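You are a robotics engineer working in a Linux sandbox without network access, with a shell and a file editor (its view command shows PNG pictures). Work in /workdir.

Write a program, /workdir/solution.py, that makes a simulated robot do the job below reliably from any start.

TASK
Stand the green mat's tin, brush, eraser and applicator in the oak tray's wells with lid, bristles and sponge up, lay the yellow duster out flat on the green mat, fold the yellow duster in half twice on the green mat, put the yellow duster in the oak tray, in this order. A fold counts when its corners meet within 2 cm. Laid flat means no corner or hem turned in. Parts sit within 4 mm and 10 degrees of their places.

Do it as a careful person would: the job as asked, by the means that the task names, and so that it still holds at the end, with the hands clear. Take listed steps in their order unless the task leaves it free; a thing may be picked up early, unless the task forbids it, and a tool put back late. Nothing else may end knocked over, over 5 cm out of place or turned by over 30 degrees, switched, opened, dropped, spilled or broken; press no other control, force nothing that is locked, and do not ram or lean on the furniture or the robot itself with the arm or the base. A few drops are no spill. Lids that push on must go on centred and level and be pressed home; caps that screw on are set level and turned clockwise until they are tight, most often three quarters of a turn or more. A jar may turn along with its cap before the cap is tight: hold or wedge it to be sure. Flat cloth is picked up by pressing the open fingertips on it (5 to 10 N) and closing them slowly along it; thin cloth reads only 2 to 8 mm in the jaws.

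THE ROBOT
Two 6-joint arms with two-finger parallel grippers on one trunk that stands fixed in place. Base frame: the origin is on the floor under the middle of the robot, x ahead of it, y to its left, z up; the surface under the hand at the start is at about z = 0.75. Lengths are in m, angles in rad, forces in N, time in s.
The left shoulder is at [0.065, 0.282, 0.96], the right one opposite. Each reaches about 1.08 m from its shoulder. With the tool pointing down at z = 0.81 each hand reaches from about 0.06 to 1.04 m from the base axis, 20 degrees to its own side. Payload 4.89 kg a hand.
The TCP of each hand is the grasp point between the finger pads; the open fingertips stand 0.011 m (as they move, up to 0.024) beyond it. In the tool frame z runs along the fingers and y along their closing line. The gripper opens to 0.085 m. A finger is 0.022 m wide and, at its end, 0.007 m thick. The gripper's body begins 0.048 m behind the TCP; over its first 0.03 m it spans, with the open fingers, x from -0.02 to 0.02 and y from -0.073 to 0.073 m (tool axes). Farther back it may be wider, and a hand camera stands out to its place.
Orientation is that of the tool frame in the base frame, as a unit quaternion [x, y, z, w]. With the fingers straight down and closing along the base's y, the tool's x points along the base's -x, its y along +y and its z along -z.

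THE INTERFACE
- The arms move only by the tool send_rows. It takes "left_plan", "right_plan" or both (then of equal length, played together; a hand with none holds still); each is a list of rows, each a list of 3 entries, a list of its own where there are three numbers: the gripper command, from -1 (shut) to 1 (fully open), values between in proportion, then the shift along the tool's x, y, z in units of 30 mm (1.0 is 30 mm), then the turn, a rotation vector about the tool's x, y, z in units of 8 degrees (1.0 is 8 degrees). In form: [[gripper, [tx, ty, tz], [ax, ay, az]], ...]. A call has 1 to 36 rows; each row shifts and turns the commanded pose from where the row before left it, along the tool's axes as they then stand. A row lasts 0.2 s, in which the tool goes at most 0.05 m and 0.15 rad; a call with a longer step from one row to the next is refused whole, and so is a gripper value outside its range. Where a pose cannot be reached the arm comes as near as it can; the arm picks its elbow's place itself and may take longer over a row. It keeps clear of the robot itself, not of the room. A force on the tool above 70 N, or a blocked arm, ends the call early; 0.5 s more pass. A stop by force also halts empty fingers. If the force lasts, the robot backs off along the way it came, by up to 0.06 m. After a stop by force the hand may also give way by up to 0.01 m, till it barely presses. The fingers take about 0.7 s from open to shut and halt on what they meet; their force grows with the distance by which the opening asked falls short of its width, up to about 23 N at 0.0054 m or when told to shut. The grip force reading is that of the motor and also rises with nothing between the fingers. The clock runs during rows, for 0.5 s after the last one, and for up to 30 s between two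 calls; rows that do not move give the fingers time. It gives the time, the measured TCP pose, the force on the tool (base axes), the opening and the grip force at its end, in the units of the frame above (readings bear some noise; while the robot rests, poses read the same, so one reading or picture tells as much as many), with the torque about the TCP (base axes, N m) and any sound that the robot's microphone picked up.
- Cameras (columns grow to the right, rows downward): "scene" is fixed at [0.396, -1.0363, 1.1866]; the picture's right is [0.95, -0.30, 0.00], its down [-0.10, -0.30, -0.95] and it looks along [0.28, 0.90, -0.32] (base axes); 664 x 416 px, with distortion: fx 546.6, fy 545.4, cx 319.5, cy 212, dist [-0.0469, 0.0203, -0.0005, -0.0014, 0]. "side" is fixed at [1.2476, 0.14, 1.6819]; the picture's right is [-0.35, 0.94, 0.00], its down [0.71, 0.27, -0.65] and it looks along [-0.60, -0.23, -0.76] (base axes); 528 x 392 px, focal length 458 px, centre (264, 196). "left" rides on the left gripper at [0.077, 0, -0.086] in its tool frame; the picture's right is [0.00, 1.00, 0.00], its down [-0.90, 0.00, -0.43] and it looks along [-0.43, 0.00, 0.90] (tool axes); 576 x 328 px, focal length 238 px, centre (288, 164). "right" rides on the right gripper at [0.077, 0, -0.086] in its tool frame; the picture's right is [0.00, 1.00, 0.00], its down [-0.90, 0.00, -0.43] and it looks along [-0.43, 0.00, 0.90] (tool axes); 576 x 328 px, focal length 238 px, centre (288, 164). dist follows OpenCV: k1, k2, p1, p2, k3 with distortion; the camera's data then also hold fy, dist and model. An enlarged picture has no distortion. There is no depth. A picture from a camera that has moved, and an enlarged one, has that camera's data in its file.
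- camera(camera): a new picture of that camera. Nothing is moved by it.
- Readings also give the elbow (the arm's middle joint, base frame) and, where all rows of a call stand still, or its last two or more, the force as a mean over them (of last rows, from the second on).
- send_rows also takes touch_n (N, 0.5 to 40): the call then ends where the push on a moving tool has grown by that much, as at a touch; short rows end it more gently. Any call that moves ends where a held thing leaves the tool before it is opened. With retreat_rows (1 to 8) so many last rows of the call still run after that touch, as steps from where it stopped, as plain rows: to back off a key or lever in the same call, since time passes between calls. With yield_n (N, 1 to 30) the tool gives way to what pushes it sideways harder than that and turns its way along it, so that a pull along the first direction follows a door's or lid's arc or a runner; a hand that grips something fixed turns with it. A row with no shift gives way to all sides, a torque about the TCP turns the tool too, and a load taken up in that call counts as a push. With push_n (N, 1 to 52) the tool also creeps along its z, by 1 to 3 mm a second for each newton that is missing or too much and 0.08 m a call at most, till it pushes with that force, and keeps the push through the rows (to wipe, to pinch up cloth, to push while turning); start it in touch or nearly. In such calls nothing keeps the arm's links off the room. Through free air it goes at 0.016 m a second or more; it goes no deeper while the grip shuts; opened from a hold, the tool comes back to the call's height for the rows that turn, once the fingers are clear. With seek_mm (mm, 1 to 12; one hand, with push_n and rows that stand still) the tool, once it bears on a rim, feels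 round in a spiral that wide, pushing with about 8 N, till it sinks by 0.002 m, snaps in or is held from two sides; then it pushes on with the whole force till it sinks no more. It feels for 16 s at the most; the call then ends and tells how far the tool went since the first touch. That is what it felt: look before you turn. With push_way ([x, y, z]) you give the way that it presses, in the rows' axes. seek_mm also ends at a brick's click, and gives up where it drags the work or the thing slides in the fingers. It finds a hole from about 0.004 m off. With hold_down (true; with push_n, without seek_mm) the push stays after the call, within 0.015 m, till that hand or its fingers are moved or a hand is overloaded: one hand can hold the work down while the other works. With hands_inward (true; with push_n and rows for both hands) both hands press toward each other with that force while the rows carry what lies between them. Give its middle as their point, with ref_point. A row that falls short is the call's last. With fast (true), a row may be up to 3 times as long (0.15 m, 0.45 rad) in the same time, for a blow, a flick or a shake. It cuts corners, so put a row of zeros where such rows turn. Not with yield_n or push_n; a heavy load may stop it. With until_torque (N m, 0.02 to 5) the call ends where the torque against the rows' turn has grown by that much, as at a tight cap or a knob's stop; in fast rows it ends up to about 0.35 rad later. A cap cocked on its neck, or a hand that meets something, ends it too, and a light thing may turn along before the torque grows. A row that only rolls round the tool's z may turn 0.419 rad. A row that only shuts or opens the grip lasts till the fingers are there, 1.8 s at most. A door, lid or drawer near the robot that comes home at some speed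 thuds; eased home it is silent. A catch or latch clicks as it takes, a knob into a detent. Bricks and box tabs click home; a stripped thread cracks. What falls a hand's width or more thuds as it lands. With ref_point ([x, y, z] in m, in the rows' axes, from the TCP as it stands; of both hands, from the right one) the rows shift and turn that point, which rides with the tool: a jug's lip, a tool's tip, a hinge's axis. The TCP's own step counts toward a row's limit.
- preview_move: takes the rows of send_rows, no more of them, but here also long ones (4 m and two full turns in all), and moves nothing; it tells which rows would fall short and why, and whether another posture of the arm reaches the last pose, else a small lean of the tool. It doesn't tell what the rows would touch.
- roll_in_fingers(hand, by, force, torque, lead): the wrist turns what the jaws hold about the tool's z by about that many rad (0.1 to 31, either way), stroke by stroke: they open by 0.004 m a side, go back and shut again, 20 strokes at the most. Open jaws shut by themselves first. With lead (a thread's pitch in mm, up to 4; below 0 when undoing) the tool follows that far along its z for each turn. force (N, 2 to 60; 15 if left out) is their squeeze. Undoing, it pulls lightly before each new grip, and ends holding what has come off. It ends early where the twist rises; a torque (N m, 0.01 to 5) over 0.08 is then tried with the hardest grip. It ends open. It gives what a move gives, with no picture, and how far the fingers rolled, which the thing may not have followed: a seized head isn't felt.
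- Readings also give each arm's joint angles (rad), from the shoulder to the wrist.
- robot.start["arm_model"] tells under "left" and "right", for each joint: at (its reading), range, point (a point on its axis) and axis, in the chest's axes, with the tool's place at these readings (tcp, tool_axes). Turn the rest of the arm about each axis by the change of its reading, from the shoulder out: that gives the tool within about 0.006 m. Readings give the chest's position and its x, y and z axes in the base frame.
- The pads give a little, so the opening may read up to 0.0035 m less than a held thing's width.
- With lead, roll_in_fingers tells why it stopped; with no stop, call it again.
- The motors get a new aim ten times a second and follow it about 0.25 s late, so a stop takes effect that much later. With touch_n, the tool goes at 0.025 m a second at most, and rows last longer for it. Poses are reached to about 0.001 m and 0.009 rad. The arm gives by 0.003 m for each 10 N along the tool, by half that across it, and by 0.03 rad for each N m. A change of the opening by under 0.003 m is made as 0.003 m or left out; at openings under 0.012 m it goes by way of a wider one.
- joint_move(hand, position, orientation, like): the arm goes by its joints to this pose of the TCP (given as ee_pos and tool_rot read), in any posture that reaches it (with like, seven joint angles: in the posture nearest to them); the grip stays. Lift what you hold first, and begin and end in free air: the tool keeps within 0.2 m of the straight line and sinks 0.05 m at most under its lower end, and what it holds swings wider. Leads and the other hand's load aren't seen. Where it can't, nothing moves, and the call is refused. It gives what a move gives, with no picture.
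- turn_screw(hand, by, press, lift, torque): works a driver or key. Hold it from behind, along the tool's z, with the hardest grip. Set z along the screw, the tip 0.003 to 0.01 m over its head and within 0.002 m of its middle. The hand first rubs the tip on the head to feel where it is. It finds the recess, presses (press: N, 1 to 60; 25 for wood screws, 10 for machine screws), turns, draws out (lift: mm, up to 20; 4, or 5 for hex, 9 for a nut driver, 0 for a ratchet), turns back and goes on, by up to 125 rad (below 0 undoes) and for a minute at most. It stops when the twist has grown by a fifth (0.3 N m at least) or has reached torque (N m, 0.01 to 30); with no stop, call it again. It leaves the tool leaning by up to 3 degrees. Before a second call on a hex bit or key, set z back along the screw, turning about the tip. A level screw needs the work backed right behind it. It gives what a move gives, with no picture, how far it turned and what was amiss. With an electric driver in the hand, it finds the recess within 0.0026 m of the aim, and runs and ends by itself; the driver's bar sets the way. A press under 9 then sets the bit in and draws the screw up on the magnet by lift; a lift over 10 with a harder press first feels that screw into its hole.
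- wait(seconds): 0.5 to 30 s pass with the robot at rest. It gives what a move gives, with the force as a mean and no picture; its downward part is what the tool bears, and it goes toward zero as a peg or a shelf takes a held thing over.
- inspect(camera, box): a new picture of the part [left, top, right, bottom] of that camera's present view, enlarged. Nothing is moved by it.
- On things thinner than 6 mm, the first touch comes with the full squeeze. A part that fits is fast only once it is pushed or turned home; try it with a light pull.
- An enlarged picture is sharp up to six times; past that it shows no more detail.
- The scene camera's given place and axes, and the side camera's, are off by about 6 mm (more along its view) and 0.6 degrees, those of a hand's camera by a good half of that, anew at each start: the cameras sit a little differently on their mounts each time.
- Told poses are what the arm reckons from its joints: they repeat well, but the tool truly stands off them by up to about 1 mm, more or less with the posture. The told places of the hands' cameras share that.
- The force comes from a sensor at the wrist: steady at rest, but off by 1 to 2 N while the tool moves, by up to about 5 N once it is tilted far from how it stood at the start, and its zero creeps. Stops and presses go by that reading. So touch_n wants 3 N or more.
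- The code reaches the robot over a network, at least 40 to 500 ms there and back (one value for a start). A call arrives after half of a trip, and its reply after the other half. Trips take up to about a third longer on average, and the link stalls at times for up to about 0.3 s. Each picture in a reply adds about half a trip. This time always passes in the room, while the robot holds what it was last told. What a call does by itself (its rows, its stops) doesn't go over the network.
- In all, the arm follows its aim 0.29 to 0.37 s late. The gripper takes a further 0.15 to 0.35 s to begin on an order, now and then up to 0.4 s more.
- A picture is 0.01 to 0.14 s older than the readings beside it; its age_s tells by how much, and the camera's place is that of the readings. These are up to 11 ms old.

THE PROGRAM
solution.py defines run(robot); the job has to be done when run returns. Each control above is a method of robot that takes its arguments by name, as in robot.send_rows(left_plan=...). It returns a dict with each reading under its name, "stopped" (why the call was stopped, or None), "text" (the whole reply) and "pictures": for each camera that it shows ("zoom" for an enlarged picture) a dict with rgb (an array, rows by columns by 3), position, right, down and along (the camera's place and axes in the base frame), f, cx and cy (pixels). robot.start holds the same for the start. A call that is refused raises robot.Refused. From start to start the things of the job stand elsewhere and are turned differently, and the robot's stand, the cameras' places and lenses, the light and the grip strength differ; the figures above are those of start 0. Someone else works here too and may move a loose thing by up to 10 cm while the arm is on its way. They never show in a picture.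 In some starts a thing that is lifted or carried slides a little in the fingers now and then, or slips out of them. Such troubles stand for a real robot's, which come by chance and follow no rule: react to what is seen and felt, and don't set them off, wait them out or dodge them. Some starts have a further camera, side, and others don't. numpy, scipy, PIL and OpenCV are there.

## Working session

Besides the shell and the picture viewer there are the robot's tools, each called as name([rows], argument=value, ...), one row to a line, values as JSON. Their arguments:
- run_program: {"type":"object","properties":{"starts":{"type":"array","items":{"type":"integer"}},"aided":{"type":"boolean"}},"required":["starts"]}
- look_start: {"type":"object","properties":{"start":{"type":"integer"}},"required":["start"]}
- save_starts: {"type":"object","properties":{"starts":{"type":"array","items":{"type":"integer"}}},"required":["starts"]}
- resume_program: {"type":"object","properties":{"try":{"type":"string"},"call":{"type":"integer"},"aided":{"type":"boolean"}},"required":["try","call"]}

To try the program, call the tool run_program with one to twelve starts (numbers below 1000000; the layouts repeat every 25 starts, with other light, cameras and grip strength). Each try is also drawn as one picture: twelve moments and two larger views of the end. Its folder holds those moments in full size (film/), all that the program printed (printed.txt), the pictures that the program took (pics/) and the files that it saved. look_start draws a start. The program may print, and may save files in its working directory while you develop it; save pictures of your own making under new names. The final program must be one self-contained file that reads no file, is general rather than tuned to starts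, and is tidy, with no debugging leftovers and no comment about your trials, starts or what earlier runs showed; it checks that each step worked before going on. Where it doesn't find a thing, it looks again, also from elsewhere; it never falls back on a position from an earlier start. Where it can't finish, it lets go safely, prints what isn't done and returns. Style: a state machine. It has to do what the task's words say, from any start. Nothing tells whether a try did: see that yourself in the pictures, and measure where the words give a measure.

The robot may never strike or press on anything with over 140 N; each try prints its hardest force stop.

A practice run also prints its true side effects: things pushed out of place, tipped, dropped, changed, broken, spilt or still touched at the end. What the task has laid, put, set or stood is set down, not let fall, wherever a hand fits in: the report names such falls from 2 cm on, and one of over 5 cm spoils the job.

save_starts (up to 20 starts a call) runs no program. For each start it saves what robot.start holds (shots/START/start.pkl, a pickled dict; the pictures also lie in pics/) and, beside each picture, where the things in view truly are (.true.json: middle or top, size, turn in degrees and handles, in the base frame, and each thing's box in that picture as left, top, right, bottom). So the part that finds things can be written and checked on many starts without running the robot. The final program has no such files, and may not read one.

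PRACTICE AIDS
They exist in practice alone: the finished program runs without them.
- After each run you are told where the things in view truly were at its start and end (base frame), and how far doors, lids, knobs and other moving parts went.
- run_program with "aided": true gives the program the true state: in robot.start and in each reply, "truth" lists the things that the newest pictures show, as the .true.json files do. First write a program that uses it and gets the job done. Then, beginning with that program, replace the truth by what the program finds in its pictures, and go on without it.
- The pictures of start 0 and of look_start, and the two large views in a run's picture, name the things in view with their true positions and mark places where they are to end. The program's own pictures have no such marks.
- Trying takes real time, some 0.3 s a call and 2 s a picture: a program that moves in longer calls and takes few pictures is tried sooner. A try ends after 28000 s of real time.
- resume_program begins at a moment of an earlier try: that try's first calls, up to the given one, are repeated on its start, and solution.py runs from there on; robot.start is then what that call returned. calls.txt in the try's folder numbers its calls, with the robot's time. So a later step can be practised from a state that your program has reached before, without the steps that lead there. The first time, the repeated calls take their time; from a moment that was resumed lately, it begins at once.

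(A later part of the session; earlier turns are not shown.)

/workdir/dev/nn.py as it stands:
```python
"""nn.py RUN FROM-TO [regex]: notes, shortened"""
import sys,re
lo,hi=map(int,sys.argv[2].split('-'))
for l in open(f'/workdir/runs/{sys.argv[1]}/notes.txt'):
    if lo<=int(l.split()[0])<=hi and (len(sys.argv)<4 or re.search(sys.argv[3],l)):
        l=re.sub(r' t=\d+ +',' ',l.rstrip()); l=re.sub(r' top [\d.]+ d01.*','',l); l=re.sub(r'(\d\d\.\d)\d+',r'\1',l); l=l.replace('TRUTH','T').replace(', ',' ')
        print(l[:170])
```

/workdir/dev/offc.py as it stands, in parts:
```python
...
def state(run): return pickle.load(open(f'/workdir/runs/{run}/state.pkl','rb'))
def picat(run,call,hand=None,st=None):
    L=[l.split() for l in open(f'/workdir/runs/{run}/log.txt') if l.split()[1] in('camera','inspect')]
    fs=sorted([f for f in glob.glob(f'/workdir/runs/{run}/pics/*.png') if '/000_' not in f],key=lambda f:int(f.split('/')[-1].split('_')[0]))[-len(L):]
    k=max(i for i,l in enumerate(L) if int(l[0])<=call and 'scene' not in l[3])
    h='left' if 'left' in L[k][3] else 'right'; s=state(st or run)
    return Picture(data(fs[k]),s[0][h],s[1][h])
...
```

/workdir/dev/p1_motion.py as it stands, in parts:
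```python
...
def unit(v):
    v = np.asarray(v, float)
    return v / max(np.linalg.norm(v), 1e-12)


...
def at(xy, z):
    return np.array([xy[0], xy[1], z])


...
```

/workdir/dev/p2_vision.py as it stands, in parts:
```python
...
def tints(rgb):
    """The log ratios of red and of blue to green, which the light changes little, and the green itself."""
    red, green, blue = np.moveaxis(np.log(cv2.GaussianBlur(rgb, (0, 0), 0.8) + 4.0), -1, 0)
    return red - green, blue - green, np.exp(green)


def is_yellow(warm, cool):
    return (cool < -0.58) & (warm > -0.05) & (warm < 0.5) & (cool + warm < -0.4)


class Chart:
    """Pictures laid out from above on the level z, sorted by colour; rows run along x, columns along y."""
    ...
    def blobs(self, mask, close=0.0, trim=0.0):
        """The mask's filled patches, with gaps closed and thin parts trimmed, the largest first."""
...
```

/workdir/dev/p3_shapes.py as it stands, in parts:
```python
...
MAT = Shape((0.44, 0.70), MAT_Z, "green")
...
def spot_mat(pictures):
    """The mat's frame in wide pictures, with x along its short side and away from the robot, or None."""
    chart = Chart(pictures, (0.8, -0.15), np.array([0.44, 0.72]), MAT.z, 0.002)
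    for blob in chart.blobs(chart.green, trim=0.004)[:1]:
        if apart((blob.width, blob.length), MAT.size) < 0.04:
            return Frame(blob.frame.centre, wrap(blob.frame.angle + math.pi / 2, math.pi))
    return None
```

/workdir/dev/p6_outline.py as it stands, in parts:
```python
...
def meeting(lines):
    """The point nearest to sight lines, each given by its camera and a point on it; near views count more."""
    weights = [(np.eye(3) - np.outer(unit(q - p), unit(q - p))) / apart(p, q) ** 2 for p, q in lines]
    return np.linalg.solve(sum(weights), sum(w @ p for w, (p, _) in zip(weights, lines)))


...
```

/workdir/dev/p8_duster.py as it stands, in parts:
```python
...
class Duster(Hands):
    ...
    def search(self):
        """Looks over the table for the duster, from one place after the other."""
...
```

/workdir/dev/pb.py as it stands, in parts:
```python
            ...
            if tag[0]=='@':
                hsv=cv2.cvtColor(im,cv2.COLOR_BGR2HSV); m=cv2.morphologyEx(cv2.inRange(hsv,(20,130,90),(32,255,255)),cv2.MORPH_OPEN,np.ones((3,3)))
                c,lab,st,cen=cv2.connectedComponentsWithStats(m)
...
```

```bash
cd /workdir/dev && cat > /tmp/l1.py <<'E'
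import re,json,glob,sys,numpy as np
for f in sorted(glob.glob(f'/workdir/runs/{sys.argv[1]}*/notes.txt')):
    L=open(f).read().split('\n'); st=None
    for i,l in enumerate(L):
        w=l.split()
        if len(w)<4: continue
        if w[2]=='STATE': st=w[3]
        if w[2]=='TRUTH' and w[3]=='loose':
            C=np.array(json.loads(l[l.index('[['):l.index(']]')+2].replace(' ',',')))
            C=C[np.argsort(C[:,2],kind='stable')]
            s3=max(np.linalg.norm(a-b) for a in C for b in C); s2=max(np.linalg.norm((a-b)[:2]) for a in C for b in C)
            R=C-C[0]
            if st=='check_tray': R[:,:2]=np.column_stack([R[:,1],-R[:,0]])
            m=re.search(r'loose \[(\S+) (\S+)\] (\S+) \[(\S+) (\S+)\]',L[i-1]); v=[round(float(x)) for x in m.groups()]
            print(f.split('/')[-2][9:],w[0],st[6:],f'3d {s3:.0f} 2d {s2:.0f}',' '.join(','.join(map(str,r)) for r in R[1:].tolist()),'| short',v[0],v[1],'notch',v[2],'size',v[3],v[4])
E
./py /tmp/l1.py 084; ./py pb.py 4 400 084_start101:loose 084_start118:loose 084_start120:loose 084_start100:loose:290-325 084_start100:loose:595-640
```

```text
100 274 fold 3d 9 2d 8 -1,-6,1 -6,-5,4 -2,-5,5 | short 7 0 notch 5 size 151 151
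100 295 fold 3d 10 2d 10 2,-5,1 -8,-4,3 -6,-5,4 | short 4 0 notch 5 size 147 148
100 321 tray 3d 16 2d 15 -1,-4,1 -13,-2,4 -15,-3,5 | short 0 0 notch 3 size 146 150
100 540 fold 3d 26 2d 24 -6,8,0 16,-1,10 17,7,12 | short 25 0 notch 9 size 157 151
100 554 fold 3d 18 2d 18 -12,10,0 4,2,4 1,11,7 | short 13 7 notch 9 size 156 153
100 568 fold 3d 16 2d 16 -12,10,0 2,2,3 -3,11,8 | short 10 7 notch 9 size 155 152
100 582 fold 3d 16 2d 16 -12,10,0 2,2,3 -4,12,8 | short 9 8 notch 9 size 154 152
100 603 fold 3d 18 2d 17 -12,12,0 -7,6,3 -10,14,6 | short 0 8 notch 8 size 152 151
100 629 tray 3d 16 2d 15 -12,9,0 -12,6,4 -9,10,9 | short 0 8 notch 5 size 151 151
101 496 fold 3d 32 2d 27 4,7,1 4,1,9 24,12,18 | short 14 0 notch 4 size 153 152
101 510 fold 3d 24 2d 16 4,6,1 3,1,7 12,11,18 | short 0 0 notch 4 size 153 152
101 531 fold 3d 23 2d 14 6,3,0 2,1,5 9,11,18 | short 0 6 notch 4 size 150 150
101 558 tray 3d 23 2d 15 -1,-4,1 2,-2,6 13,2,18 | short 0 0 notch 3 size 149 152
101 573 tray 3d 23 2d 15 -1,-4,1 3,-2,6 13,2,18 | short 0 0 notch 4 size 148 152
105 345 fold 3d 18 2d 18 3,-11,4 12,-13,5 -3,-6,6 | short 17 0 notch 8 size 151 155
105 359 fold 3d 13 2d 11 -1,-10,2 -6,-6,2 0,-11,6 | short 6 0 notch 6 size 152 155
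105 380 fold 3d 12 2d 11 -6,-5,1 -5,-10,2 -5,-10,5 | short 0 0 notch 4 size 149 153
105 406 tray 3d 10 2d 9 -8,-1,2 -7,-5,3 -6,-6,6 | short 0 3 notch 3 size 150 153
106 280 fold 3d 10 2d 8 -3,-2,1 -2,-1,2 5,0,7 | short 9 0 notch 5 size 152 152
106 301 fold 3d 9 2d 6 5,0,0 -1,1,1 3,4,7 | short 6 0 notch 7 size 150 150
106 328 tray 3d 8 2d 4 -2,-1,1 -2,0,2 -1,3,7 | short 0 6 notch 6 size 148 149
107 385 fold 3d 14 2d 13 3,5,0 3,-4,1 10,-6,5 | short 5 0 notch 5 size 151 153
107 406 fold 3d 10 2d 9 -4,-1,1 -2,-6,2 2,-8,6 | short 4 0 notch 5 size 149 152
107 432 tray 3d 9 2d 8 -2,-2,1 -1,-6,1 1,-8,5 | short 0 0 notch 3 size 148 153
114 330 fold 3d 11 2d 8 4,3,0 3,3,5 7,4,8 | short 8 0 notch 2 size 151 150
114 351 fold 3d 10 2d 8 5,2,0 0,4,5 -2,6,6 | short 0 0 notch 5 size 149 148
114 377 tray 3d 9 2d 7 -2,-2,1 -6,1,5 -7,2,6 | short 0 0 notch 5 size 150 149
114 516 fold 3d 14 2d 10 -2,-6,0 3,-5,1 8,-4,10 | short 9 0 notch 5 size 151 154
114 537 fold 3d 12 2d 6 -5,-3,0 -2,-4,1 -2,-3,11 | short 0 0 notch 4 size 149 152
114 563 tray 3d 13 2d 5 -5,-1,1 -2,-2,1 -4,-3,12 | short 0 0 notch 3 size 148 151
114 577 tray 3d 13 2d 5 -5,-1,0 -2,-2,1 -3,-3,12 | short 2 0 notch 3 size 147 151
118 485 fold 3d 20 2d 20 3,-1,7 -4,6,8 16,6,9 | short 9 8 notch 10 size 153 153
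118 506 fold 3d 17 2d 16 -3,6,7 -1,-1,7 13,6,10 | short 5 6 notch 7 size 150 151
118 532 tray 3d 18 2d 18 -1,-4,5 -1,5,6 14,6,8 | short 0 0 notch 4 size 150 154
120 432 fold 3d 19 2d 11 -11,2,1 -6,-2,1 -7,5,17 | short 5 0 notch 8 size 154 151
120 453 fold 3d 23 2d 20 -20,2,1 -6,-1,1 -19,3,13 | short 0 0 notch 6 size 156 150
120 480 tray 3d 37 2d 35 -34,2,1 -5,0,2 -35,3,10 | short 0 0 notch 6 size 163 151
```

View /tmp/m.png

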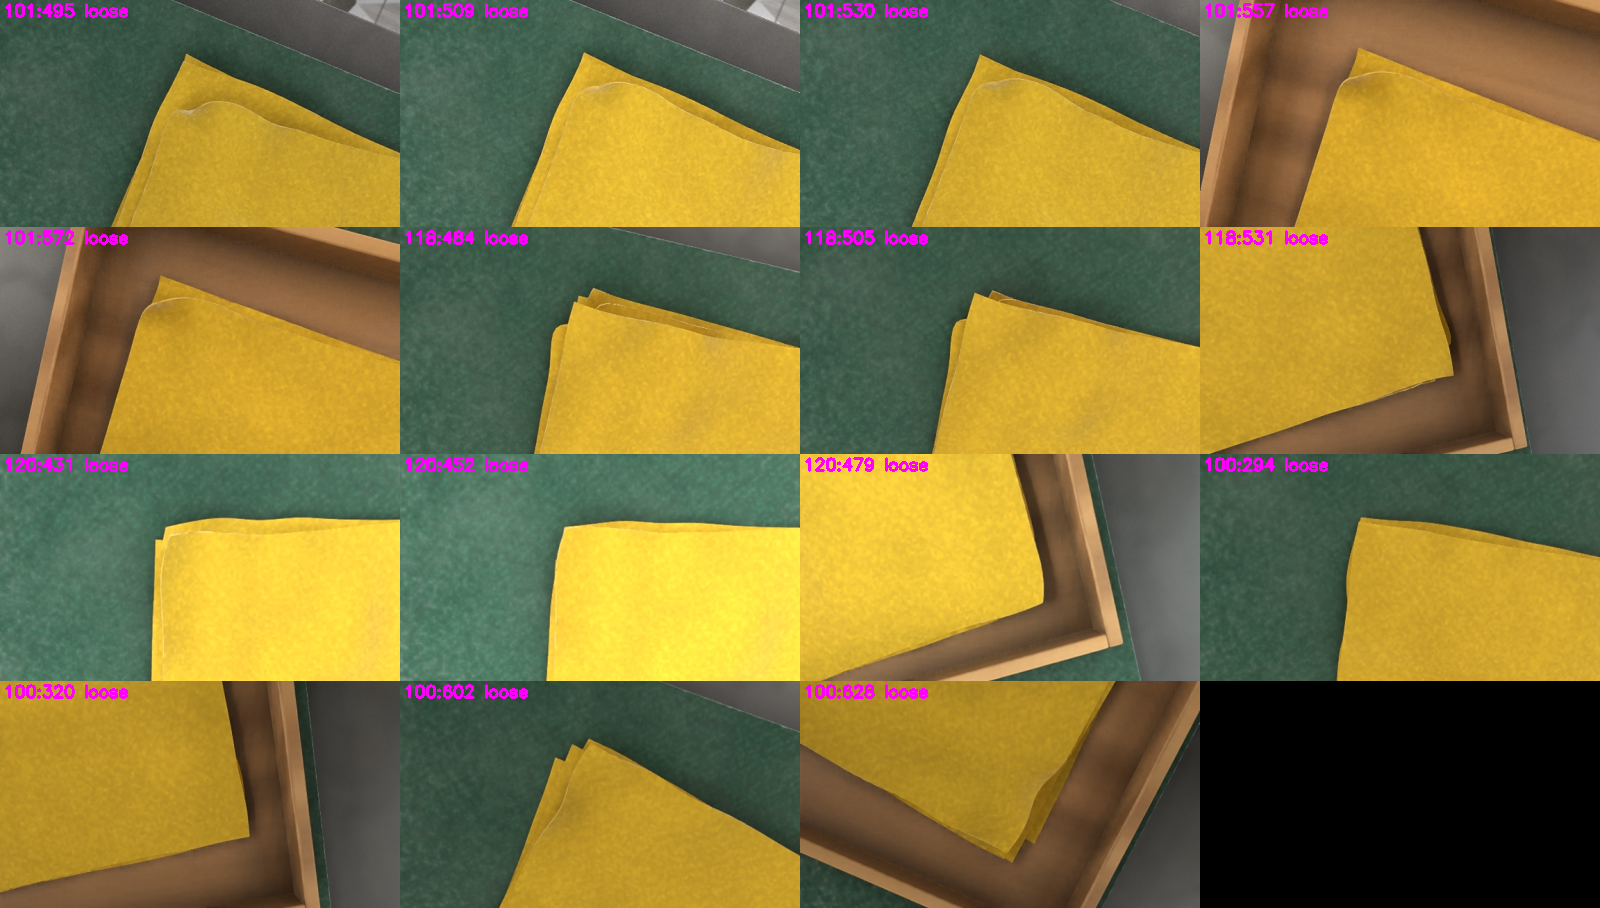

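```bash
cd /workdir/dev && grep -h -B1 -A0 "resting" ../runs/084_*/notes.txt | grep -v "^--" | sed -E 's/ t=[0-9]+ +/ /; s/ open.*//; s/resting \[[^]]*\] \[[^]]*\]/R/; s/, / /g; s/TRUTH hover//' | paste - - | cut -c1-170; ./py pb.py 4 400 084_start105:resting 084_start107:resting 084_start112:resting 084_start100:resting 084_start105:@hover:540-560 084_start107:@hover:600-630 084_start112:@hover:320-340 084_start112:@flag:320-340
```

```text
261  [[520 -319 760] [593 -320 858] [596 -321 854] [521 -314 760]]	262 R [-7.636 -69.7] [-17.99 73.25] 0.1433 stagger 0.004773
527  [[505 -278 760] [500 -271 760] [605 -324 839] [603 -313 847]]	528 R [-22.86 -28.55] [-11.71 111.6] 0.1406 stagger 0.007734
483  [[758 -204 839] [742 -220 855] [656 -213 760] [656 -199 768]]	484 R [-18.95 -64.37] [-20.56 74.1] 0.1385 stagger 0.008998
332  [[510 -234 760] [595 -265 853] [593 -268 853] [512 -245 770]]	333 R [-12.31 -60.86] [-12.57 86.76] 0.1476 stagger 0.001864
552  [[520 -254 763] [593 -265 856] [589 -266 860] [529 -256 773]]	553 R [0.04013 -68.34] [-6.281 77.34] 0.1458 stagger 0.02016
267  [[573 -367 761] [642 -370 859] [646 -370 854] [576 -365 760]]	268 R [-2.062 -68.83] [-2.139 75.63] 0.1445 stagger 0.002755
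372  [[565 -200 761] [641 -223 856] [645 -222 852] [568 -195 760]]	373 R [-9.019 -55.46] [-4.149 90.1] 0.1456 stagger 0.006526
625  [[552 -201 767] [659 -210 841] [657 -91 772] [512 -112 759]]	626 R [-25.03 -62.06] [-27.4 120.2] 0.1823 stagger 0.001792
336  [[691 -264 859] [706 -252 844] [611 -252 760] [627 -270 760]]	337 R [-2.597 -67.73] [-17.07 67.82] 0.1363 stagger 0.02958
604  [[692 -264 857] [704 -255 843] [602 -262 760] [615 -266 760]]	605 R [-14.86 -70.05] [-23.05 69.61] 0.1399 stagger 0.01572
317  [[567 -310 760] [646 -322 856] [648 -321 856] [571 -306 760]]	318 R [-11.67 -61.41] [-8.358 82.71] 0.1442 stagger 0.003784
503  [[648 -317 857] [564 -301 760] [564 -310 760] [646 -318 858]]	504 R [-13.65 -61.43] [-15.82 77.32] 0.1388 stagger 0.008177
472  [[607 -303 769] [611 -309 760] [688 -319 857] [698 -314 844]]	473 R [-13.67 -62.32] [-6.114 85.2] 0.1477 stagger 0.0009392
419  [[690 -365 861] [687 -365 864] [627 -387 760] [633 -385 760]]	420 R [3.836 -88.7] [-7.238 53.01] 0.1421 stagger 0.003851
```

View /tmp/m.png

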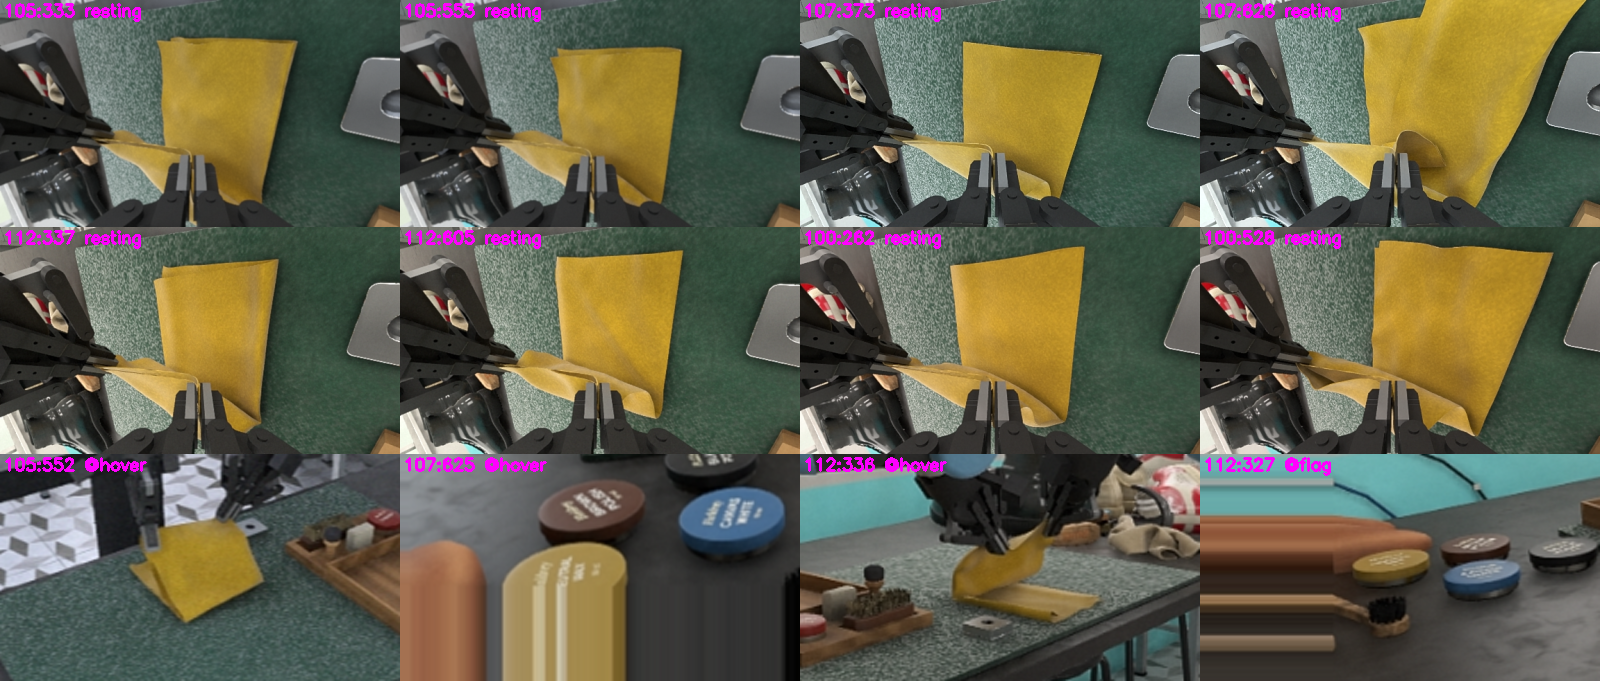

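```bash
cd /workdir/dev && for a in 103:402-492 107:630-720 123:489-579 120:192-312 101:175-277; do echo $a; ./py nn.py 084_start${a%:*} ${a#*:} "hanging|length" | sed -E 's/ open.*//; s/T hanging //' | cut -c1-100 | paste -sd' ' | sed -E 's/ length ([0-9.]+) ?/ L\1\n/g' | cut -c1-200; done; sed -i 's/(20,130,90),(32,255,255)/(19,150,90),(30,255,255)/' pb.py; cat > /tmp/h1.py <<'E'
import sys,glob,re,json,cv2,numpy as np
ims=[]
for a in sys.argv[1:]:
    run,r=a.split(':'); lo,hi=map(int,r.split('-'))
    L=[l.split() for l in open(f'/workdir/runs/{run}/log.txt') if l.split()[1] in('camera','inspect')]
    fs=sorted([f for f in glob.glob(f'/workdir/runs/{run}/pics/*.png') if '/000_' not in f],key=lambda f:int(f.split('/')[-1].split('_')[0]))[-len(L):]
    for l in open(f'/workdir/runs/{run}/notes.txt'):
        w=l.split(); n=int(w[0])
        if lo<=n<=hi and w[2]=='TRUTH' and w[3]=='hanging':
            k=max(i for i,x in enumerate(L) if int(x[0])<=n); k-=3
            im=cv2.imread(fs[k])[:,130:450]; im=cv2.resize(im,(256,262)); cv2.putText(im,f'{run[9:]}:{n}',(3,16),0,0.55,(255,0,255),2); ims.append(im[::-1,::-1] if 0 else im)
C=6
while len(ims)%C: ims.append(ims[0]*0)
cv2.imwrite('/tmp/m.png',np.vstack([np.hstack(ims[i:i+C]) for i in range(0,len(ims),C)]))
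E
./py /tmp/h1.py 084_start103:402-492 084_start107:630-720 084_start123:489-579 084_start120:192-312
```

```text
103:402-492
420 [[690 -66 1065] [782 -144 1228] [770 -155 1214] [702 -72 1055]] 422 L0.2235
436 [[760 -67 1302] [753 -159 1116] [758 -162 1121] [764 -67 1301]] 438 L0.2265
452 [[724 -43 1061] [789 -93 1297] [761 -95 1286] [726 -43 1050]] 454 L0.2331
468 [[752 -72 1317] [773 -130 1108] [798 -133 1118] [755 -69 1316]] 470 L0.2419
484 [[703 -102 1021] [786 -80 1247] [791 -94 1142] [715 -101 981]] 486 L0.3079

107:630-720
648 [[773 -17 1284] [720 -20 1077] [678 -75 1085] [736 -28 1206]] 650 L0.2606
664 [[740 18 1020] [820 -63 1198] [755 -59 1214] [765 -3 1048]] 666 L0.276
680 [[762 -30 1301] [771 -22 1082] [693 -79 1010] [787 -133 1075]] 682 L0.2929
696 [[760 -11 984] [812 -87 1118] [765 -70 1291] [810 -36 1105]] 698 L0.2993
712 [[766 -33 1293] [756 -24 1101] [785 -124 1002] [777 -76 1074]] 714 L0.3022

123:489-579
507 [[747 -203 1020] [720 -302 1166] [775 -288 1225] [785 -189 1051]] 509 L0.2603
523 [[770 -217 1296] [775 -285 1104] [761 -305 1061] [747 -241 1302]] 525 L0.2536
539 [[710 -228 1005] [815 -243 1167] [804 -266 1249] [714 -205 1051]] 541 L0.2878
555 [[758 -255 1288] [834 -247 1118] [784 -263 982] [746 -248 1120]] 557 L0.3051
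571 [[767 -219 955] [664 -203 1093] [761 -271 1292] [792 -242 1064]] 573 L0.3314

120:192-312
214 [[766 -180 1048] [767 -176 1292] [747 -202 1064] [686 -192 946]] 224 [[765 -179 1048] [768 -176 1292] [746 -202 1064] [687 -192 945]] 226 L0.3126
240 [[786 -205 1153] [700 -164 995] [765 -211 1040] [774 -226 1252]] 242 L0.2946
256 [[728 -226 1071] [749 -166 1313] [766 -240 1055] [767 -163 939]] 266 [[723 -228 1070] [749 -166 1313] [768 -231 1055] [765 -163 939]] 268 L0.3124
282 [[766 -220 1053] [737 -120 988] [794 -231 1158] [761 -233 1262]] 284 L0.3091
298 [[767 -149 1077] [757 -181 1299] [743 -244 1056] [691 -206 939]] 300 L0.3443

101:175-277
196 [[764 -83 1057] [767 -42 1292] [757 -81 1077] [781 -125 959]] 198 L0.2866
212 [[782 -54 1080] [722 10 1023] [762 -56 1147] [764 -114 1270]] 214 L0.2745
228 [[743 -78 1061] [757 -50 1301] [740 -74 1083] [714 -115 963]] 230 L0.3305
244 [[758 -66 1077] [690 -34 963] [737 -36 1079] [757 -85 1313]] 246 L0.3321
260 [[753 -27 1077] [754 -47 1310] [742 -93 1045] [707 -110 938]] 262 L0.3567
```

View /tmp/m.png

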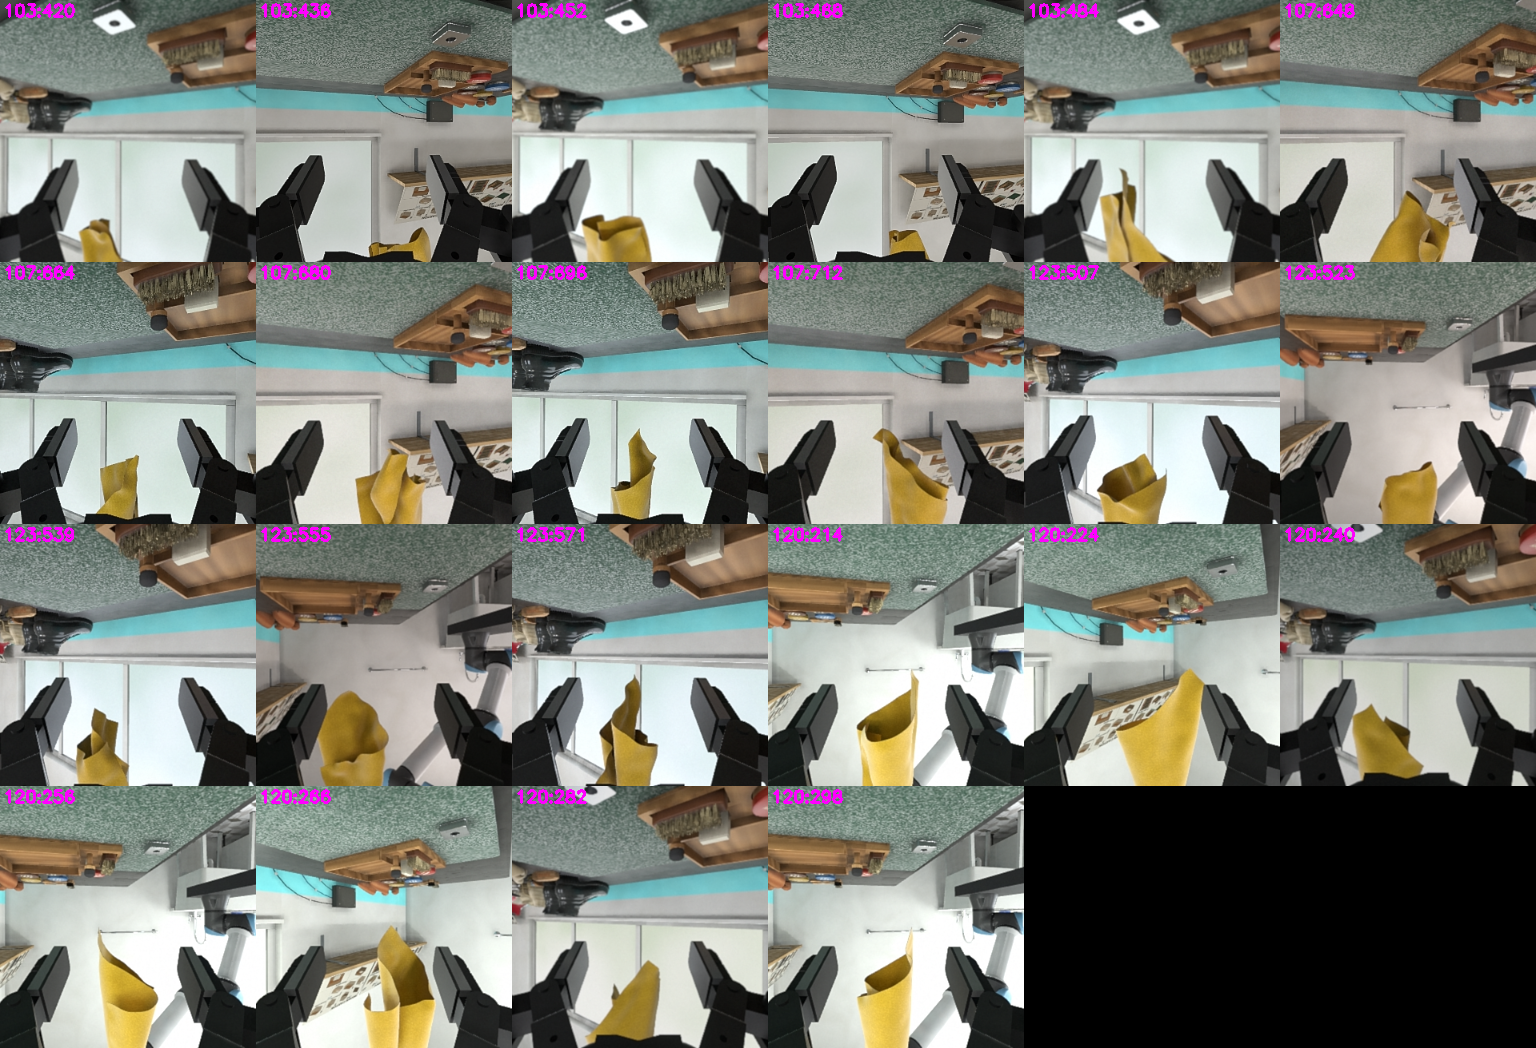

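```bash
cd /workdir/dev && cat > /tmp/f2.py <<'E'
import re,json,glob,sys,numpy as np
for pat in sys.argv[1:]:
 for f in sorted(glob.glob(f'/workdir/runs/{pat}*/notes.txt')):
    L=open(f).read().split('\n'); st=None
    mat=[float(x) for x in re.findall(r'mat \[(\S+) (\S+)\]',open(f).read())[0]]
    for i,l in enumerate(L):
        w=l.split()
        if len(w)<4: continue
        if w[2]=='STATE': st=w[3]
        if w[2]=='TRUTH' and w[3]=='box' and st in('smooth','lay_out') and float(w[w.index('open')+1])>=0.94:
            C=np.array(json.loads(l[l.index('[['):l.index(']]')+2].replace(' ',',')))
            s=[np.linalg.norm((C[k]-C[(k+1)%4])[:2]) for k in range(4)]
            b=L[i-1]; nums=[float(x) for x in re.findall(r'-?\d+\.?\d*(?:e-?\d+)?',b[b.index('box'):])]
            size=np.array(nums[3:5]); c=np.array(nums[5:13]).reshape(4,2)
            nxt=next((x.split()[2:4] for x in L[i+1:] if len(x.split())>3 and x.split()[2] in('STATE','lay')),['',''])
            if nxt[1] in('smooth','fold'): continue
            edge=C[:,0].min()-(mat[0]-.22)*1000; ye=C[:,1].min()-(mat[1]-.35)*1000
            print(f.split('/')[-2].replace('_start','/'),w[0],st[:3],'open',w[w.index('open')+1],'true',np.round(sorted(s)[:2]).astype(int),'size',size.round(),'worst',c.min().round(),'fill',nums[13],f'edge {edge:.0f} {ye:.0f}',nxt[1])
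E
./py /tmp/f2.py 082 084
```

```text
082/12 340 smo open 0.99 true [282 283] size [295. 296.] worst -6.0 fill 0.9982 edge 4 120 True
082/12 469 smo open 0.96 true [271 276] size [292. 290.] worst -17.0 fill 0.9965 edge 6 109 True
082/18 234 smo open 0.95 true [277 290] size [290. 292.] worst -7.0 fill 0.9999 edge -18 84 True
082/18 268 lay open 0.95 true [272 279] size [294. 284.] worst -9.0 fill 0.9975 edge -38 32 True
082/18 302 smo open 1 true [287 290] size [296. 294.] worst -6.0 fill 0.9996 edge -7 89 spread
082/18 364 lay open 0.95 true [277 277] size [290. 285.] worst -24.0 fill 0.9937 edge -53 17 True
082/18 409 smo open 0.96 true [276 288] size [293. 294.] worst -15.0 fill 1.0 edge 12 107 True
082/20 255 lay open 0.96 true [261 285] size [288. 289.] worst -36.0 fill 0.9947 edge -39 21 True
082/20 289 smo open 0.98 true [292 294] size [293. 297.] worst -4.0 fill 1.003 edge -7 90 True
082/20 437 smo open 0.97 true [265 290] size [291. 291.] worst -16.0 fill 0.9996 edge 17 104 False
082/20 454 lay open 0.96 true [273 279] size [289. 295.] worst -15.0 fill 0.9953 edge -45 38 True
082/20 573 lay open 0.97 true [275 286] size [288. 292.] worst -18.0 fill 0.9964 edge -47 41 True
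082/4 483 lay open 0.96 true [248 271] size [286. 291.] worst -52.0 fill 1.001 edge -50 40 False
082/5 405 smo open 0.95 true [279 291] size [291. 290.] worst -9.0 fill 0.9997 edge 33 113 True
082/5 452 smo open 0.96 true [272 290] size [292. 295.] worst -13.0 fill 0.9977 edge 28 127 True
082/5 496 smo open 0.97 true [277 292] size [293. 293.] worst -9.0 fill 1.002 edge 20 107 spread
084/101 426 lay open 0.94 true [277 287] size [288. 290.] worst -9.0 fill 1.002 edge -9 119 True
084/103 566 lay open 0.94 true [256 265] size [279. 286.] worst -49.0 fill 1.013 edge -57 40 True
084/106 427 smo open 0.99 true [272 279] size [295. 298.] worst -17.0 fill 0.996 edge 0 80 False
084/107 566 smo open 0.95 true [279 292] size [290. 289.] worst -8.0 fill 1.005 edge 1 96 True
084/112 409 lay open 0.98 true [282 284] size [296. 293.] worst -10.0 fill 0.9958 edge -40 40 True
084/112 426 lay open 0.97 true [258 279] size [296. 292.] worst -22.0 fill 0.9932 edge 42 87 True
084/112 548 lay open 0.98 true [276 280] size [294. 295.] worst -12.0 fill 0.9955 edge -29 42 True
084/118 274 lay open 0.96 true [275 278] size [289. 295.] worst -18.0 fill 0.9935 edge -52 43 True
084/118 291 lay open 0.96 true [270 281] size [291. 293.] worst -14.0 fill 0.9956 edge 1 108 True
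084/118 325 smo open 0.96 true [281 283] size [292. 293.] worst -8.0 fill 0.9992 edge -17 145 spread
084/120 346 lay open 0.94 true [257 268] size [293. 286.] worst -22.0 fill 0.9882 edge -45 48 False
```

```bash
cd /workdir/dev && cat > /tmp/f3.py <<'E'
import re,json,glob,sys,numpy as np,collections
R=collections.defaultdict(list)
for pat in sys.argv[1:]:
 for f in sorted(glob.glob(f'/workdir/runs/{pat}*/notes.txt')):
    L=open(f).read().split('\n'); plan=None
    mat=np.array([float(x) for x in re.findall(r'mat \[(\S+) (\S+)\]',open(f).read())[0]])
    for i,l in enumerate(L):
        w=l.split()
        if len(w)<4: continue
        if w[2]=='lay': plan=[float(x.strip('[]')) for x in w[4:7]] if w[3]=='True' else None
        if w[2]=='SETBACK' or w[3]=='spread': plan=None
        if plan and w[2]=='TRUTH' and w[3]=='box':
            C=np.array(json.loads(l[l.index('[['):l.index(']]')+2].replace(' ',',')))[:,:2]/1000-mat
            a=np.radians(plan[2]); ax=np.array([[np.cos(a),np.sin(a)],[-np.sin(a),np.cos(a)]]); loc=(C-plan[:2])@ax.T
            far=np.sort(loc[:,0])[2:].mean()-.147
            R[(round(mat[0],2),round(mat[1],2),round(plan[0],3),plan[2])].append(f"{far*1000:.0f}/{(C[:,0].min()+.22)*1000:.0f}/{float(w[w.index('open')+1])*100:.0f}"); plan=None
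for k in sorted(R): print(*map(float,k),' '.join(R[k]))
E
./py /tmp/f3.py 082 084
```

```text
0.7 -0.19 -0.029 0.0 0/52/98
0.7 -0.19 -0.014 0.0 -6/61/97 -9/52/95
0.7 -0.14 -0.029 0.4897 -2/56/97 -11/48/95 -8/51/95 -19/29/96
0.7 -0.14 -0.014 0.0 -8/65/96
0.75 -0.29 -0.059 0.0 -3/21/98 1/20/97
0.75 -0.24 -0.059 0.0 -2/12/98 -9/23/96
0.75 -0.19 -0.044 -2.463e-06 -3/38/98 6/33/99 -3/40/97
0.75 -0.19 -0.044 0.0 1/38/97 -4/39/97
0.75 -0.09 -0.044 0.0 5/26/98 -1/29/98
0.79 -0.19 -0.059 0.0 -14/1/96 -10/21/95 -4/21/94
0.8 -0.24 -0.047 4.552 -15/10/95 6/20/99 -12/39/93 -5/25/97
0.8 -0.24 -0.047 5.0 -5/27/97
0.8 -0.19 -0.059 -0.4182 -10/5/96 -17/35/89 -3/22/96 -3/26/94 -11/14/96 -11/15/95
0.8 -0.14 -0.059 0.0 -2/24/97 -2/27/98 2/14/100 -13/10/95 -5/23/97
0.8 -0.14 -0.044 0.0 -0/33/98 3/42/97 -30/55/88 12/39/100
0.84 -0.29 -0.018 19.76 -2/19/96
0.85 -0.14 -0.047 5.0 -3/30/97 -0/16/97 -2/20/97 -17/58/88 -4/19/96
0.85 -0.1 -0.059 0.0 -14/-9/94 -2/30/95
0.85 -0.09 -0.059 0.3351 1/23/96
```

```bash
cd /workdir/dev && cat /tmp/t1b.py offc.py | head -70; grep -h " mat " ../runs/084*/notes.txt | cut -c1-60
```

```text
exec(open('/tmp/t1.py').read().split("    stack=Frame")[0]+'''    pair=Pair(HEM/2-INSET,{h:-math.pi/2 for h in HANDS})
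    print(m,'flat',kit.mat.into(f.centre).round(3),round(math.degrees(f.angle)),'strain',[round(pair.poses(*k)[1],2) for k in lay_keys(f,HEM_LAY)[:3]],'rough',kit.mat.into(g.centre).round(3),round(math.degrees(g.angle)),round(time.time()-t0,1)); t0=time.time()
''',{'time':__import__('time'),'t0':0})
from off import *
from p8_duster import *
import pickle,subprocess
def state(run): return pickle.load(open(f'/workdir/runs/{run}/state.pkl','rb'))
def picat(run,call,hand=None,st=None):
    L=[l.split() for l in open(f'/workdir/runs/{run}/log.txt') if l.split()[1] in('camera','inspect')]
    fs=sorted([f for f in glob.glob(f'/workdir/runs/{run}/pics/*.png') if '/000_' not in f],key=lambda f:int(f.split('/')[-1].split('_')[0]))[-len(L):]
    k=max(i for i,l in enumerate(L) if int(l[0])<=call and 'scene' not in l[3])
    h='left' if 'left' in L[k][3] else 'right'; s=state(st or run)
    return Picture(data(fs[k]),s[0][h],s[1][h])
def draw(o,marks=(),txt=''):
    ch=o.blob.chart; im=np.ascontiguousarray(np.clip(ch.rgb,0,255).astype(np.uint8))
    ix=lambda p:tuple(int(round(v)) for v in ((np.array(p)-ch.origin)/ch.cell)[::-1])
    for p in o.line[::2]: im[ix(p)[::-1]]=(255,0,0)
    for p,t in marks: cv2.circle(im,ix(p),3,(0,255,255),1); cv2.putText(im,t,ix(p),0,0.4,(255,255,255))
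    cv2.putText(im,txt,(3,15),0,0.5,(255,0,255),1)
    return im
7 t=8 mat [0.702 -0.19] 0 tray [0.7611 0.02517] 0.00736
7 t=8 mat [0.85 -0.104] 0 tray [0.912 0.1177] 0
43 t=78 SETBACK the tin had to be stood level on the mat fir
7 t=8 mat [0.851 -0.142] 0 tray [0.9153 0.07433] 0
7 t=9 mat [0.8436 -0.2851] -0.004184 tray [0.9097 -0.07033] 
7 t=8 mat [0.699 -0.142] 0 tray [0.7647 0.07217] -0.015
92 t=151 SETBACK the eraser had to be stood level on the mat
7 t=8 mat [0.75 -0.24] 0 tray [0.8153 -0.024] 0
7 t=7 mat [0.75 -0.093] 0 tray [0.808 0.1257] 0
92 t=143 SETBACK the eraser had to be stood level on the mat
7 t=8 mat [0.798 -0.136] 0 tray [0.8577 0.07833] 0
7 t=8 mat [0.754 -0.189] 0 tray [0.8137 0.028] 0
43 t=81 SETBACK the tin had to be stood level on the mat fir
7 t=8 mat [0.794 -0.192] 0 tray [0.8543 0.02567] 0
7 t=8 mat [0.799 -0.239] 0 tray [0.8577 -0.024] 0
42 t=78 SETBACK the tin had to be stood level on the mat fir
7 t=7 mat [0.75 -0.291] 0 tray [0.812 -0.076] 0
92 t=166 SETBACK the eraser had to be stood level on the mat
```

```bash
cd /workdir/dev && cat /tmp/t1.py | head -30; cat > /tmp/m1.py <<'E'
from offc import *
T={100:(.7,-.19),101:(.85,-.09),103:(.85,-.14),104:(.85,-.29),105:(.7,-.14),106:(.75,-.24),107:(.75,-.09),112:(.8,-.14),114:(.75,-.19),118:(.8,-.19),120:(.8,-.24),123:(.75,-.29)}
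for s,t in T.items():
    run=f'084_start{s}'
    n=int(next(l for l in open(f'/workdir/runs/{run}/notes.txt') if 'STATE spread' in l).split()[0])
    pics=[picat(run,n-1),picat(run,n)]
    m=spot_mat(pics)
    chart = Chart(pics, (0.8, -0.15), np.array([0.44, 0.72]), MAT.z, 0.002); b=chart.blobs(chart.green,trim=0.004)[0]
    print(s,m and ((m.centre-t)*1000).round(),m and round(m.angle,3),round(b.width,3),round(b.length,3),(np.array(state(run)[3][0])-t).round(3))
E
./py /tmp/m1.py
```

```text
import sys; sys.path.insert(0,'/workdir/dev')
import builtins
from dbg import note
builtins.note=note; builtins.truth=lambda *a:None
from p9_job import *
class K: pass
for m in [(.7,-.19),(.85,-.09),(.85,-.14),(.85,-.19),(.85,-.29),(.7,-.14),(.75,-.24),(.75,-.09),(.8,-.14),(.8,-.24),(.75,-.29)]:
    kit=K(); kit.mat=Frame(m,0.0); kit.tray=Frame(np.add(m,(.062,.215)),0.0)
    d=Duster(None,None,kit)
    d.floor=chart=Chart([],kit.mat.out((0.0,-0.1)),0.32,MAT_Z,0.004)
    taken=np.abs(chart.xy-kit.mat.out((-.158,.098))).max(-1)<.027
    d.room=np.minimum(ndimage.distance_transform_edt(~taken)*chart.cell,TRAY.beyond(kit.tray.into(chart.xy))/2)
    f=d.flat_place(0,0); g=d.flat_place(HEM/2-.02,.1)
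    x = max(-0.04, 0.73 - kit.mat.centre[0])
    strip = d.best_place(d.leftmost((HEM, HEM / 2), x, angle, 0.04) for angle in (-0.2, 0.0, -0.4))
    spot = d.best_place([d.leftmost((HEM / 2 + 0.04, HEM / 2), -0.1, 0.0, 0.045)])
    stack=Frame(spot.centre+(.012,0),0.0); size=np.array([.15,.15])
    way=d.sled_way(stack,size,0); fold=stack.out((size[0]/2,0))
    options=[]
    for hand in HANDS:
        for twist in (-math.pi / 2, math.pi / 2):
            poses, strains = zip(*[leant(hand, tip, angle + twist, np.zeros(2)) for tip, angle in way])
            rolls = np.unwrap([posture(hand, *pose)[1] for pose in poses])
            lowest = min((p + rot @ CAMERA_AT)[2] for p, rot in poses[-4:])
            options.append((round(10 * (np.abs(rolls).max() > MAX_ROLL) + max(strains) + 10 * max(0.0, 0.865 - lowest)
                                + pinch_pose(hand, fold, stack.angle + twist, MAT_Z, 0.04)[1] / 2,2), hand, round(twist,1),round(max(strains),2),round(lowest,3)))
    print(m,'flat',kit.mat.into(f.centre).round(3),round(math.degrees(f.angle)),'rough',kit.mat.into(g.centre).round(3),round(math.degrees(g.angle)),'strip',kit.mat.into(strip.centre).round(3),strip.angle,'spot',kit.mat.into(spot.centre).round(3))
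    print('   ',sorted(options)[:3])
for t,a in way: print((t-at(m,0)).round(3),round(a,2))
100 [-1.  0.] 0.0 0.444 0.706 [ 0.002 -0.   ]
101 [-0. -1.] 0.0 0.446 0.704 [-0.    -0.014]
103 [-2. -0.] -0.0 0.442 0.706 [ 0.001 -0.002]
104 [-3. -0.] -0.0 0.44 0.706 [-0.006  0.005]
105 [-1.  0.] 0.0 0.444 0.706 [-0.001 -0.002]
106 [1. 0.] 0.0 0.444 0.706 [0. 0.]
107 [-2.  0.] 0.003 0.445 0.707 [ 0.    -0.003]
112 [-1. -1.] 0.0 0.444 0.704 [-0.002  0.004]
114 [-2.  1.] 0.0 0.442 0.704 [0.004 0.001]
118 [-2.  0.] 0.0 0.442 0.706 [-0.006 -0.002]
120 [-2.  0.] 0.0 0.442 0.706 [-0.001  0.001]
123 [0. 0.] 0.0 0.442 0.706 [ 0.    -0.001]
```

```bash
cd /workdir/dev && cat > /tmp/l2.py <<'E'
import re,json,glob,sys,numpy as np
rows=[]
for f in sorted(glob.glob(f'/workdir/runs/08[234]*/notes.txt')):
    L=open(f).read().split('\n'); st=None
    for i,l in enumerate(L):
        w=l.split()
        if len(w)<4: continue
        if w[2]=='STATE': st=w[3]
        if w[2]=='TRUTH' and w[3]=='box' and st in('check_fold','check_tray'):
            C=np.array(json.loads(l[l.index('[['):l.index(']]')+2].replace(' ',',')))
            C=C[np.argsort(C[:,2],kind='stable')]; R=C-C[0]
            if st=='check_tray': R[:,:2]=np.column_stack([R[:,1],-R[:,0]])
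            b=L[i-1]; nums=[float(x) for x in re.findall(r'-?\d+\.?\d*(?:e-?\d+)?',b[b.index('box'):])]
            size=np.array(nums[3:5]); c=np.array(nums[5:13]).reshape(4,2)
            rows.append((int(np.ptp(R[:,0])),int(R[3,0]-R[:,0].min()),round(size[0]+c[0,0]+c[1,0]),round(size[0]+c[2,0]+c[3,0]),round(size[0]),f.split('/')[-2][9:]+st[6]))
print(' | '.join(' '.join(map(str,r)) for r in sorted(rows)))
E
./py /tmp/l2.py
```

```text
2 1 146 142 148 106t | 3 3 145 136 148 107t | 4 4 145 146 149 20t | 5 1 149 145 148 114t | 5 2 149 145 147 114t | 5 3 148 138 149 114f | 6 1 142 138 149 105f | 6 4 147 145 150 106f | 6 4 147 145 151 100f | 6 6 143 145 152 105f | 6 6 144 138 149 107f | 7 0 144 143 149 114f | 7 0 150 144 150 114t | 7 7 148 147 151 114f | 8 2 144 150 150 105t | 8 6 147 149 150 20f | 8 8 148 146 152 106f | 9 9 147 142 150 101f | 9 9 148 147 151 20f | 10 2 147 142 147 100f | 10 10 145 145 151 107f | 10 10 147 147 151 114f | 11 4 143 144 154 120f | 12 2 147 147 152 100f | 12 3 152 147 151 100t | 12 12 145 146 153 101f | 14 8 152 149 154 100f | 14 9 154 148 155 100f | 14 14 139 146 148 101t | 14 14 139 147 149 101t | 15 0 148 148 151 105f | 15 0 149 142 146 100t | 15 15 143 140 150 118t | 16 13 156 148 156 100f | 16 16 149 147 150 118f | 17 6 152 140 155 18f | 18 3 153 136 154 18f | 20 1 149 153 156 120f | 20 20 152 146 153 118f | 23 23 156 150 157 100f | 24 24 146 146 153 101f | 34 0 158 158 163 120t | 35 0 159 157 163 120t
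```

```bash
cd /workdir/dev && cat > /tmp/h2.py <<'E'
from offc import *
import re,json,sys
import p6_outline as P
def variant(faintrule):
    def lowest_tip(picture, near):
        warm,cool,light=tints(picture.rgb); yellow=is_yellow(warm,cool)
        count, labels = cv2.connectedComponents(np.uint8((yellow|faintrule(warm,cool,light)) & (picture.free > 0)))
        rays = picture.rays(np.moveaxis(np.indices(labels.shape)[::-1], 0, -1) + 0.5)
        facing = at(unit((near - picture.position)[:2]), 0)
        points = picture.position + rays * ((near - picture.position) @ facing / (rays @ facing))[..., None]
        within = (np.linalg.norm(points[..., :2] - near[:2], axis=-1) < 0.18) & (points[..., 2] > picture.position[2] - 0.05)
        sizes = np.bincount(labels[within&yellow], minlength=count)[1:]
        if count < 2 or sizes.max() < 60: return None
        cloth = within & np.isin(labels, 1 + np.flatnonzero(sizes > 0.2 * sizes.max()))
        bottom = cloth & (points[..., 2] < points[cloth][:, 2].min() + 0.002)
        return picture.position, points[bottom][points[bottom][:, 2].argmin()]
    return lowest_tip
V=[variant(lambda w,c,l:c<-9),variant(lambda w,c,l:(c<-0.15)&(w>-0.05)&(w<-0.3*c)&(l>170)),variant(lambda w,c,l:(c<-0.08)&(w>-0.05)&(w<-0.3*c)&(l>200))]
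E=[]
for f in sorted(glob.glob('/workdir/runs/084*/notes.txt')):
    run=f.split('/')[-2]; L=open(f).read().split('\n')
    for i,l in enumerate(L):
        if 'TRUTH hanging' not in l: continue
        C=np.array(json.loads(l[l.index('[['):l.index(']]')+2].replace(' ',',')))/1000; c=C[C[:,2].argmin()]
        if np.sort(C[:,2])[1]-c[2]<0.03 or c[2]>1.0: continue
        ns=[int(x.split()[0]) for x in L[i-3:i]]; pics=[picat(run,n) for n in ns]
        first=np.array([float(x) for x in re.findall(r'tip \[([^]]*)\]',L[i-3])[0].split()])
        row=[]
        for v in V:
            tip=first; lines=[]
            for p in pics:
                line=v(p,tip)
                if line is None: break
                lines.append(line); tip=meeting(lines) if len(lines)>1 else line[1]
            row.append((tip-c)*1000)
        E.append(row)
        if max(np.linalg.norm(r) for r in row)>14: print(run[9:],ns[-1],*[r.round().astype(int) for r in row])
E=np.linalg.norm(E,axis=2); print(len(E),np.percentile(E,[50,75,90],axis=0).round(1))
E
./py /tmp/h2.py
```

```text
100 354 [13 23  8] [13 23  8] [13 23  8]
101 195 [-17   5  49] [ 4  7 10] [-17   5  49]
101 386 [-33  29  39] [-33  29  39] [-33  29  39]
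103 483 [-4 33  7] [-4 33  7] [-4 33  7]
104 433 [15  2 15] [15  1 15] [15  2 15]
104 499 [-4 12 16] [-4 12 16] [-4 12 16]
105 196 [-11 -16  13] [-10 -16  13] [-11 -16  13]
105 574 [12 14  5] [10 16  4] [12 14  5]
106 345 [-5 -5 13] [-5 -5 13] [-5 -5 13]
112 189 [ -7 -11  17] [ -7 -11  16] [ -7 -11  17]
112 244 [ 3 -3 14] [ 3 -3 14] [ 3 -3 14]
112 358 [-2  9 12] [-5  8 10] [-2  9 12]
112 496 [-8 13 18] [-8 13 18] [-8 13 18]
114 197 [ -6 -10  22] [ -6 -10  22] [ -6 -10  22]
118 173 [-17 -35  29] [-17 -35  29] [-17 -35  29]
118 205 [ -3 -15   8] [ -2 -16   8] [ -3 -15   8]
120 223 [ 6  1 40] [  5 -12  27] [ 6  1 40]
120 239 [ -1 -14   8] [ -1 -14   8] [ -1 -14   8]
120 255 [-19 -42  14] [ -5 -20  14] [ 1 -4 12]
120 265 [-11 -30  39] [ -4 -12  28] [-1 -2 23]
120 297 [ 3 -4 13] [ 2 -4 11] [ 2 -5 11]
123 197 [ -8 -15  12] [2 1 9] [ -8 -15  12]
64 [[ 9.9  9.1  9.9]
 [18.1 14.7 16.3]
 [32.1 25.  24.7]]
```

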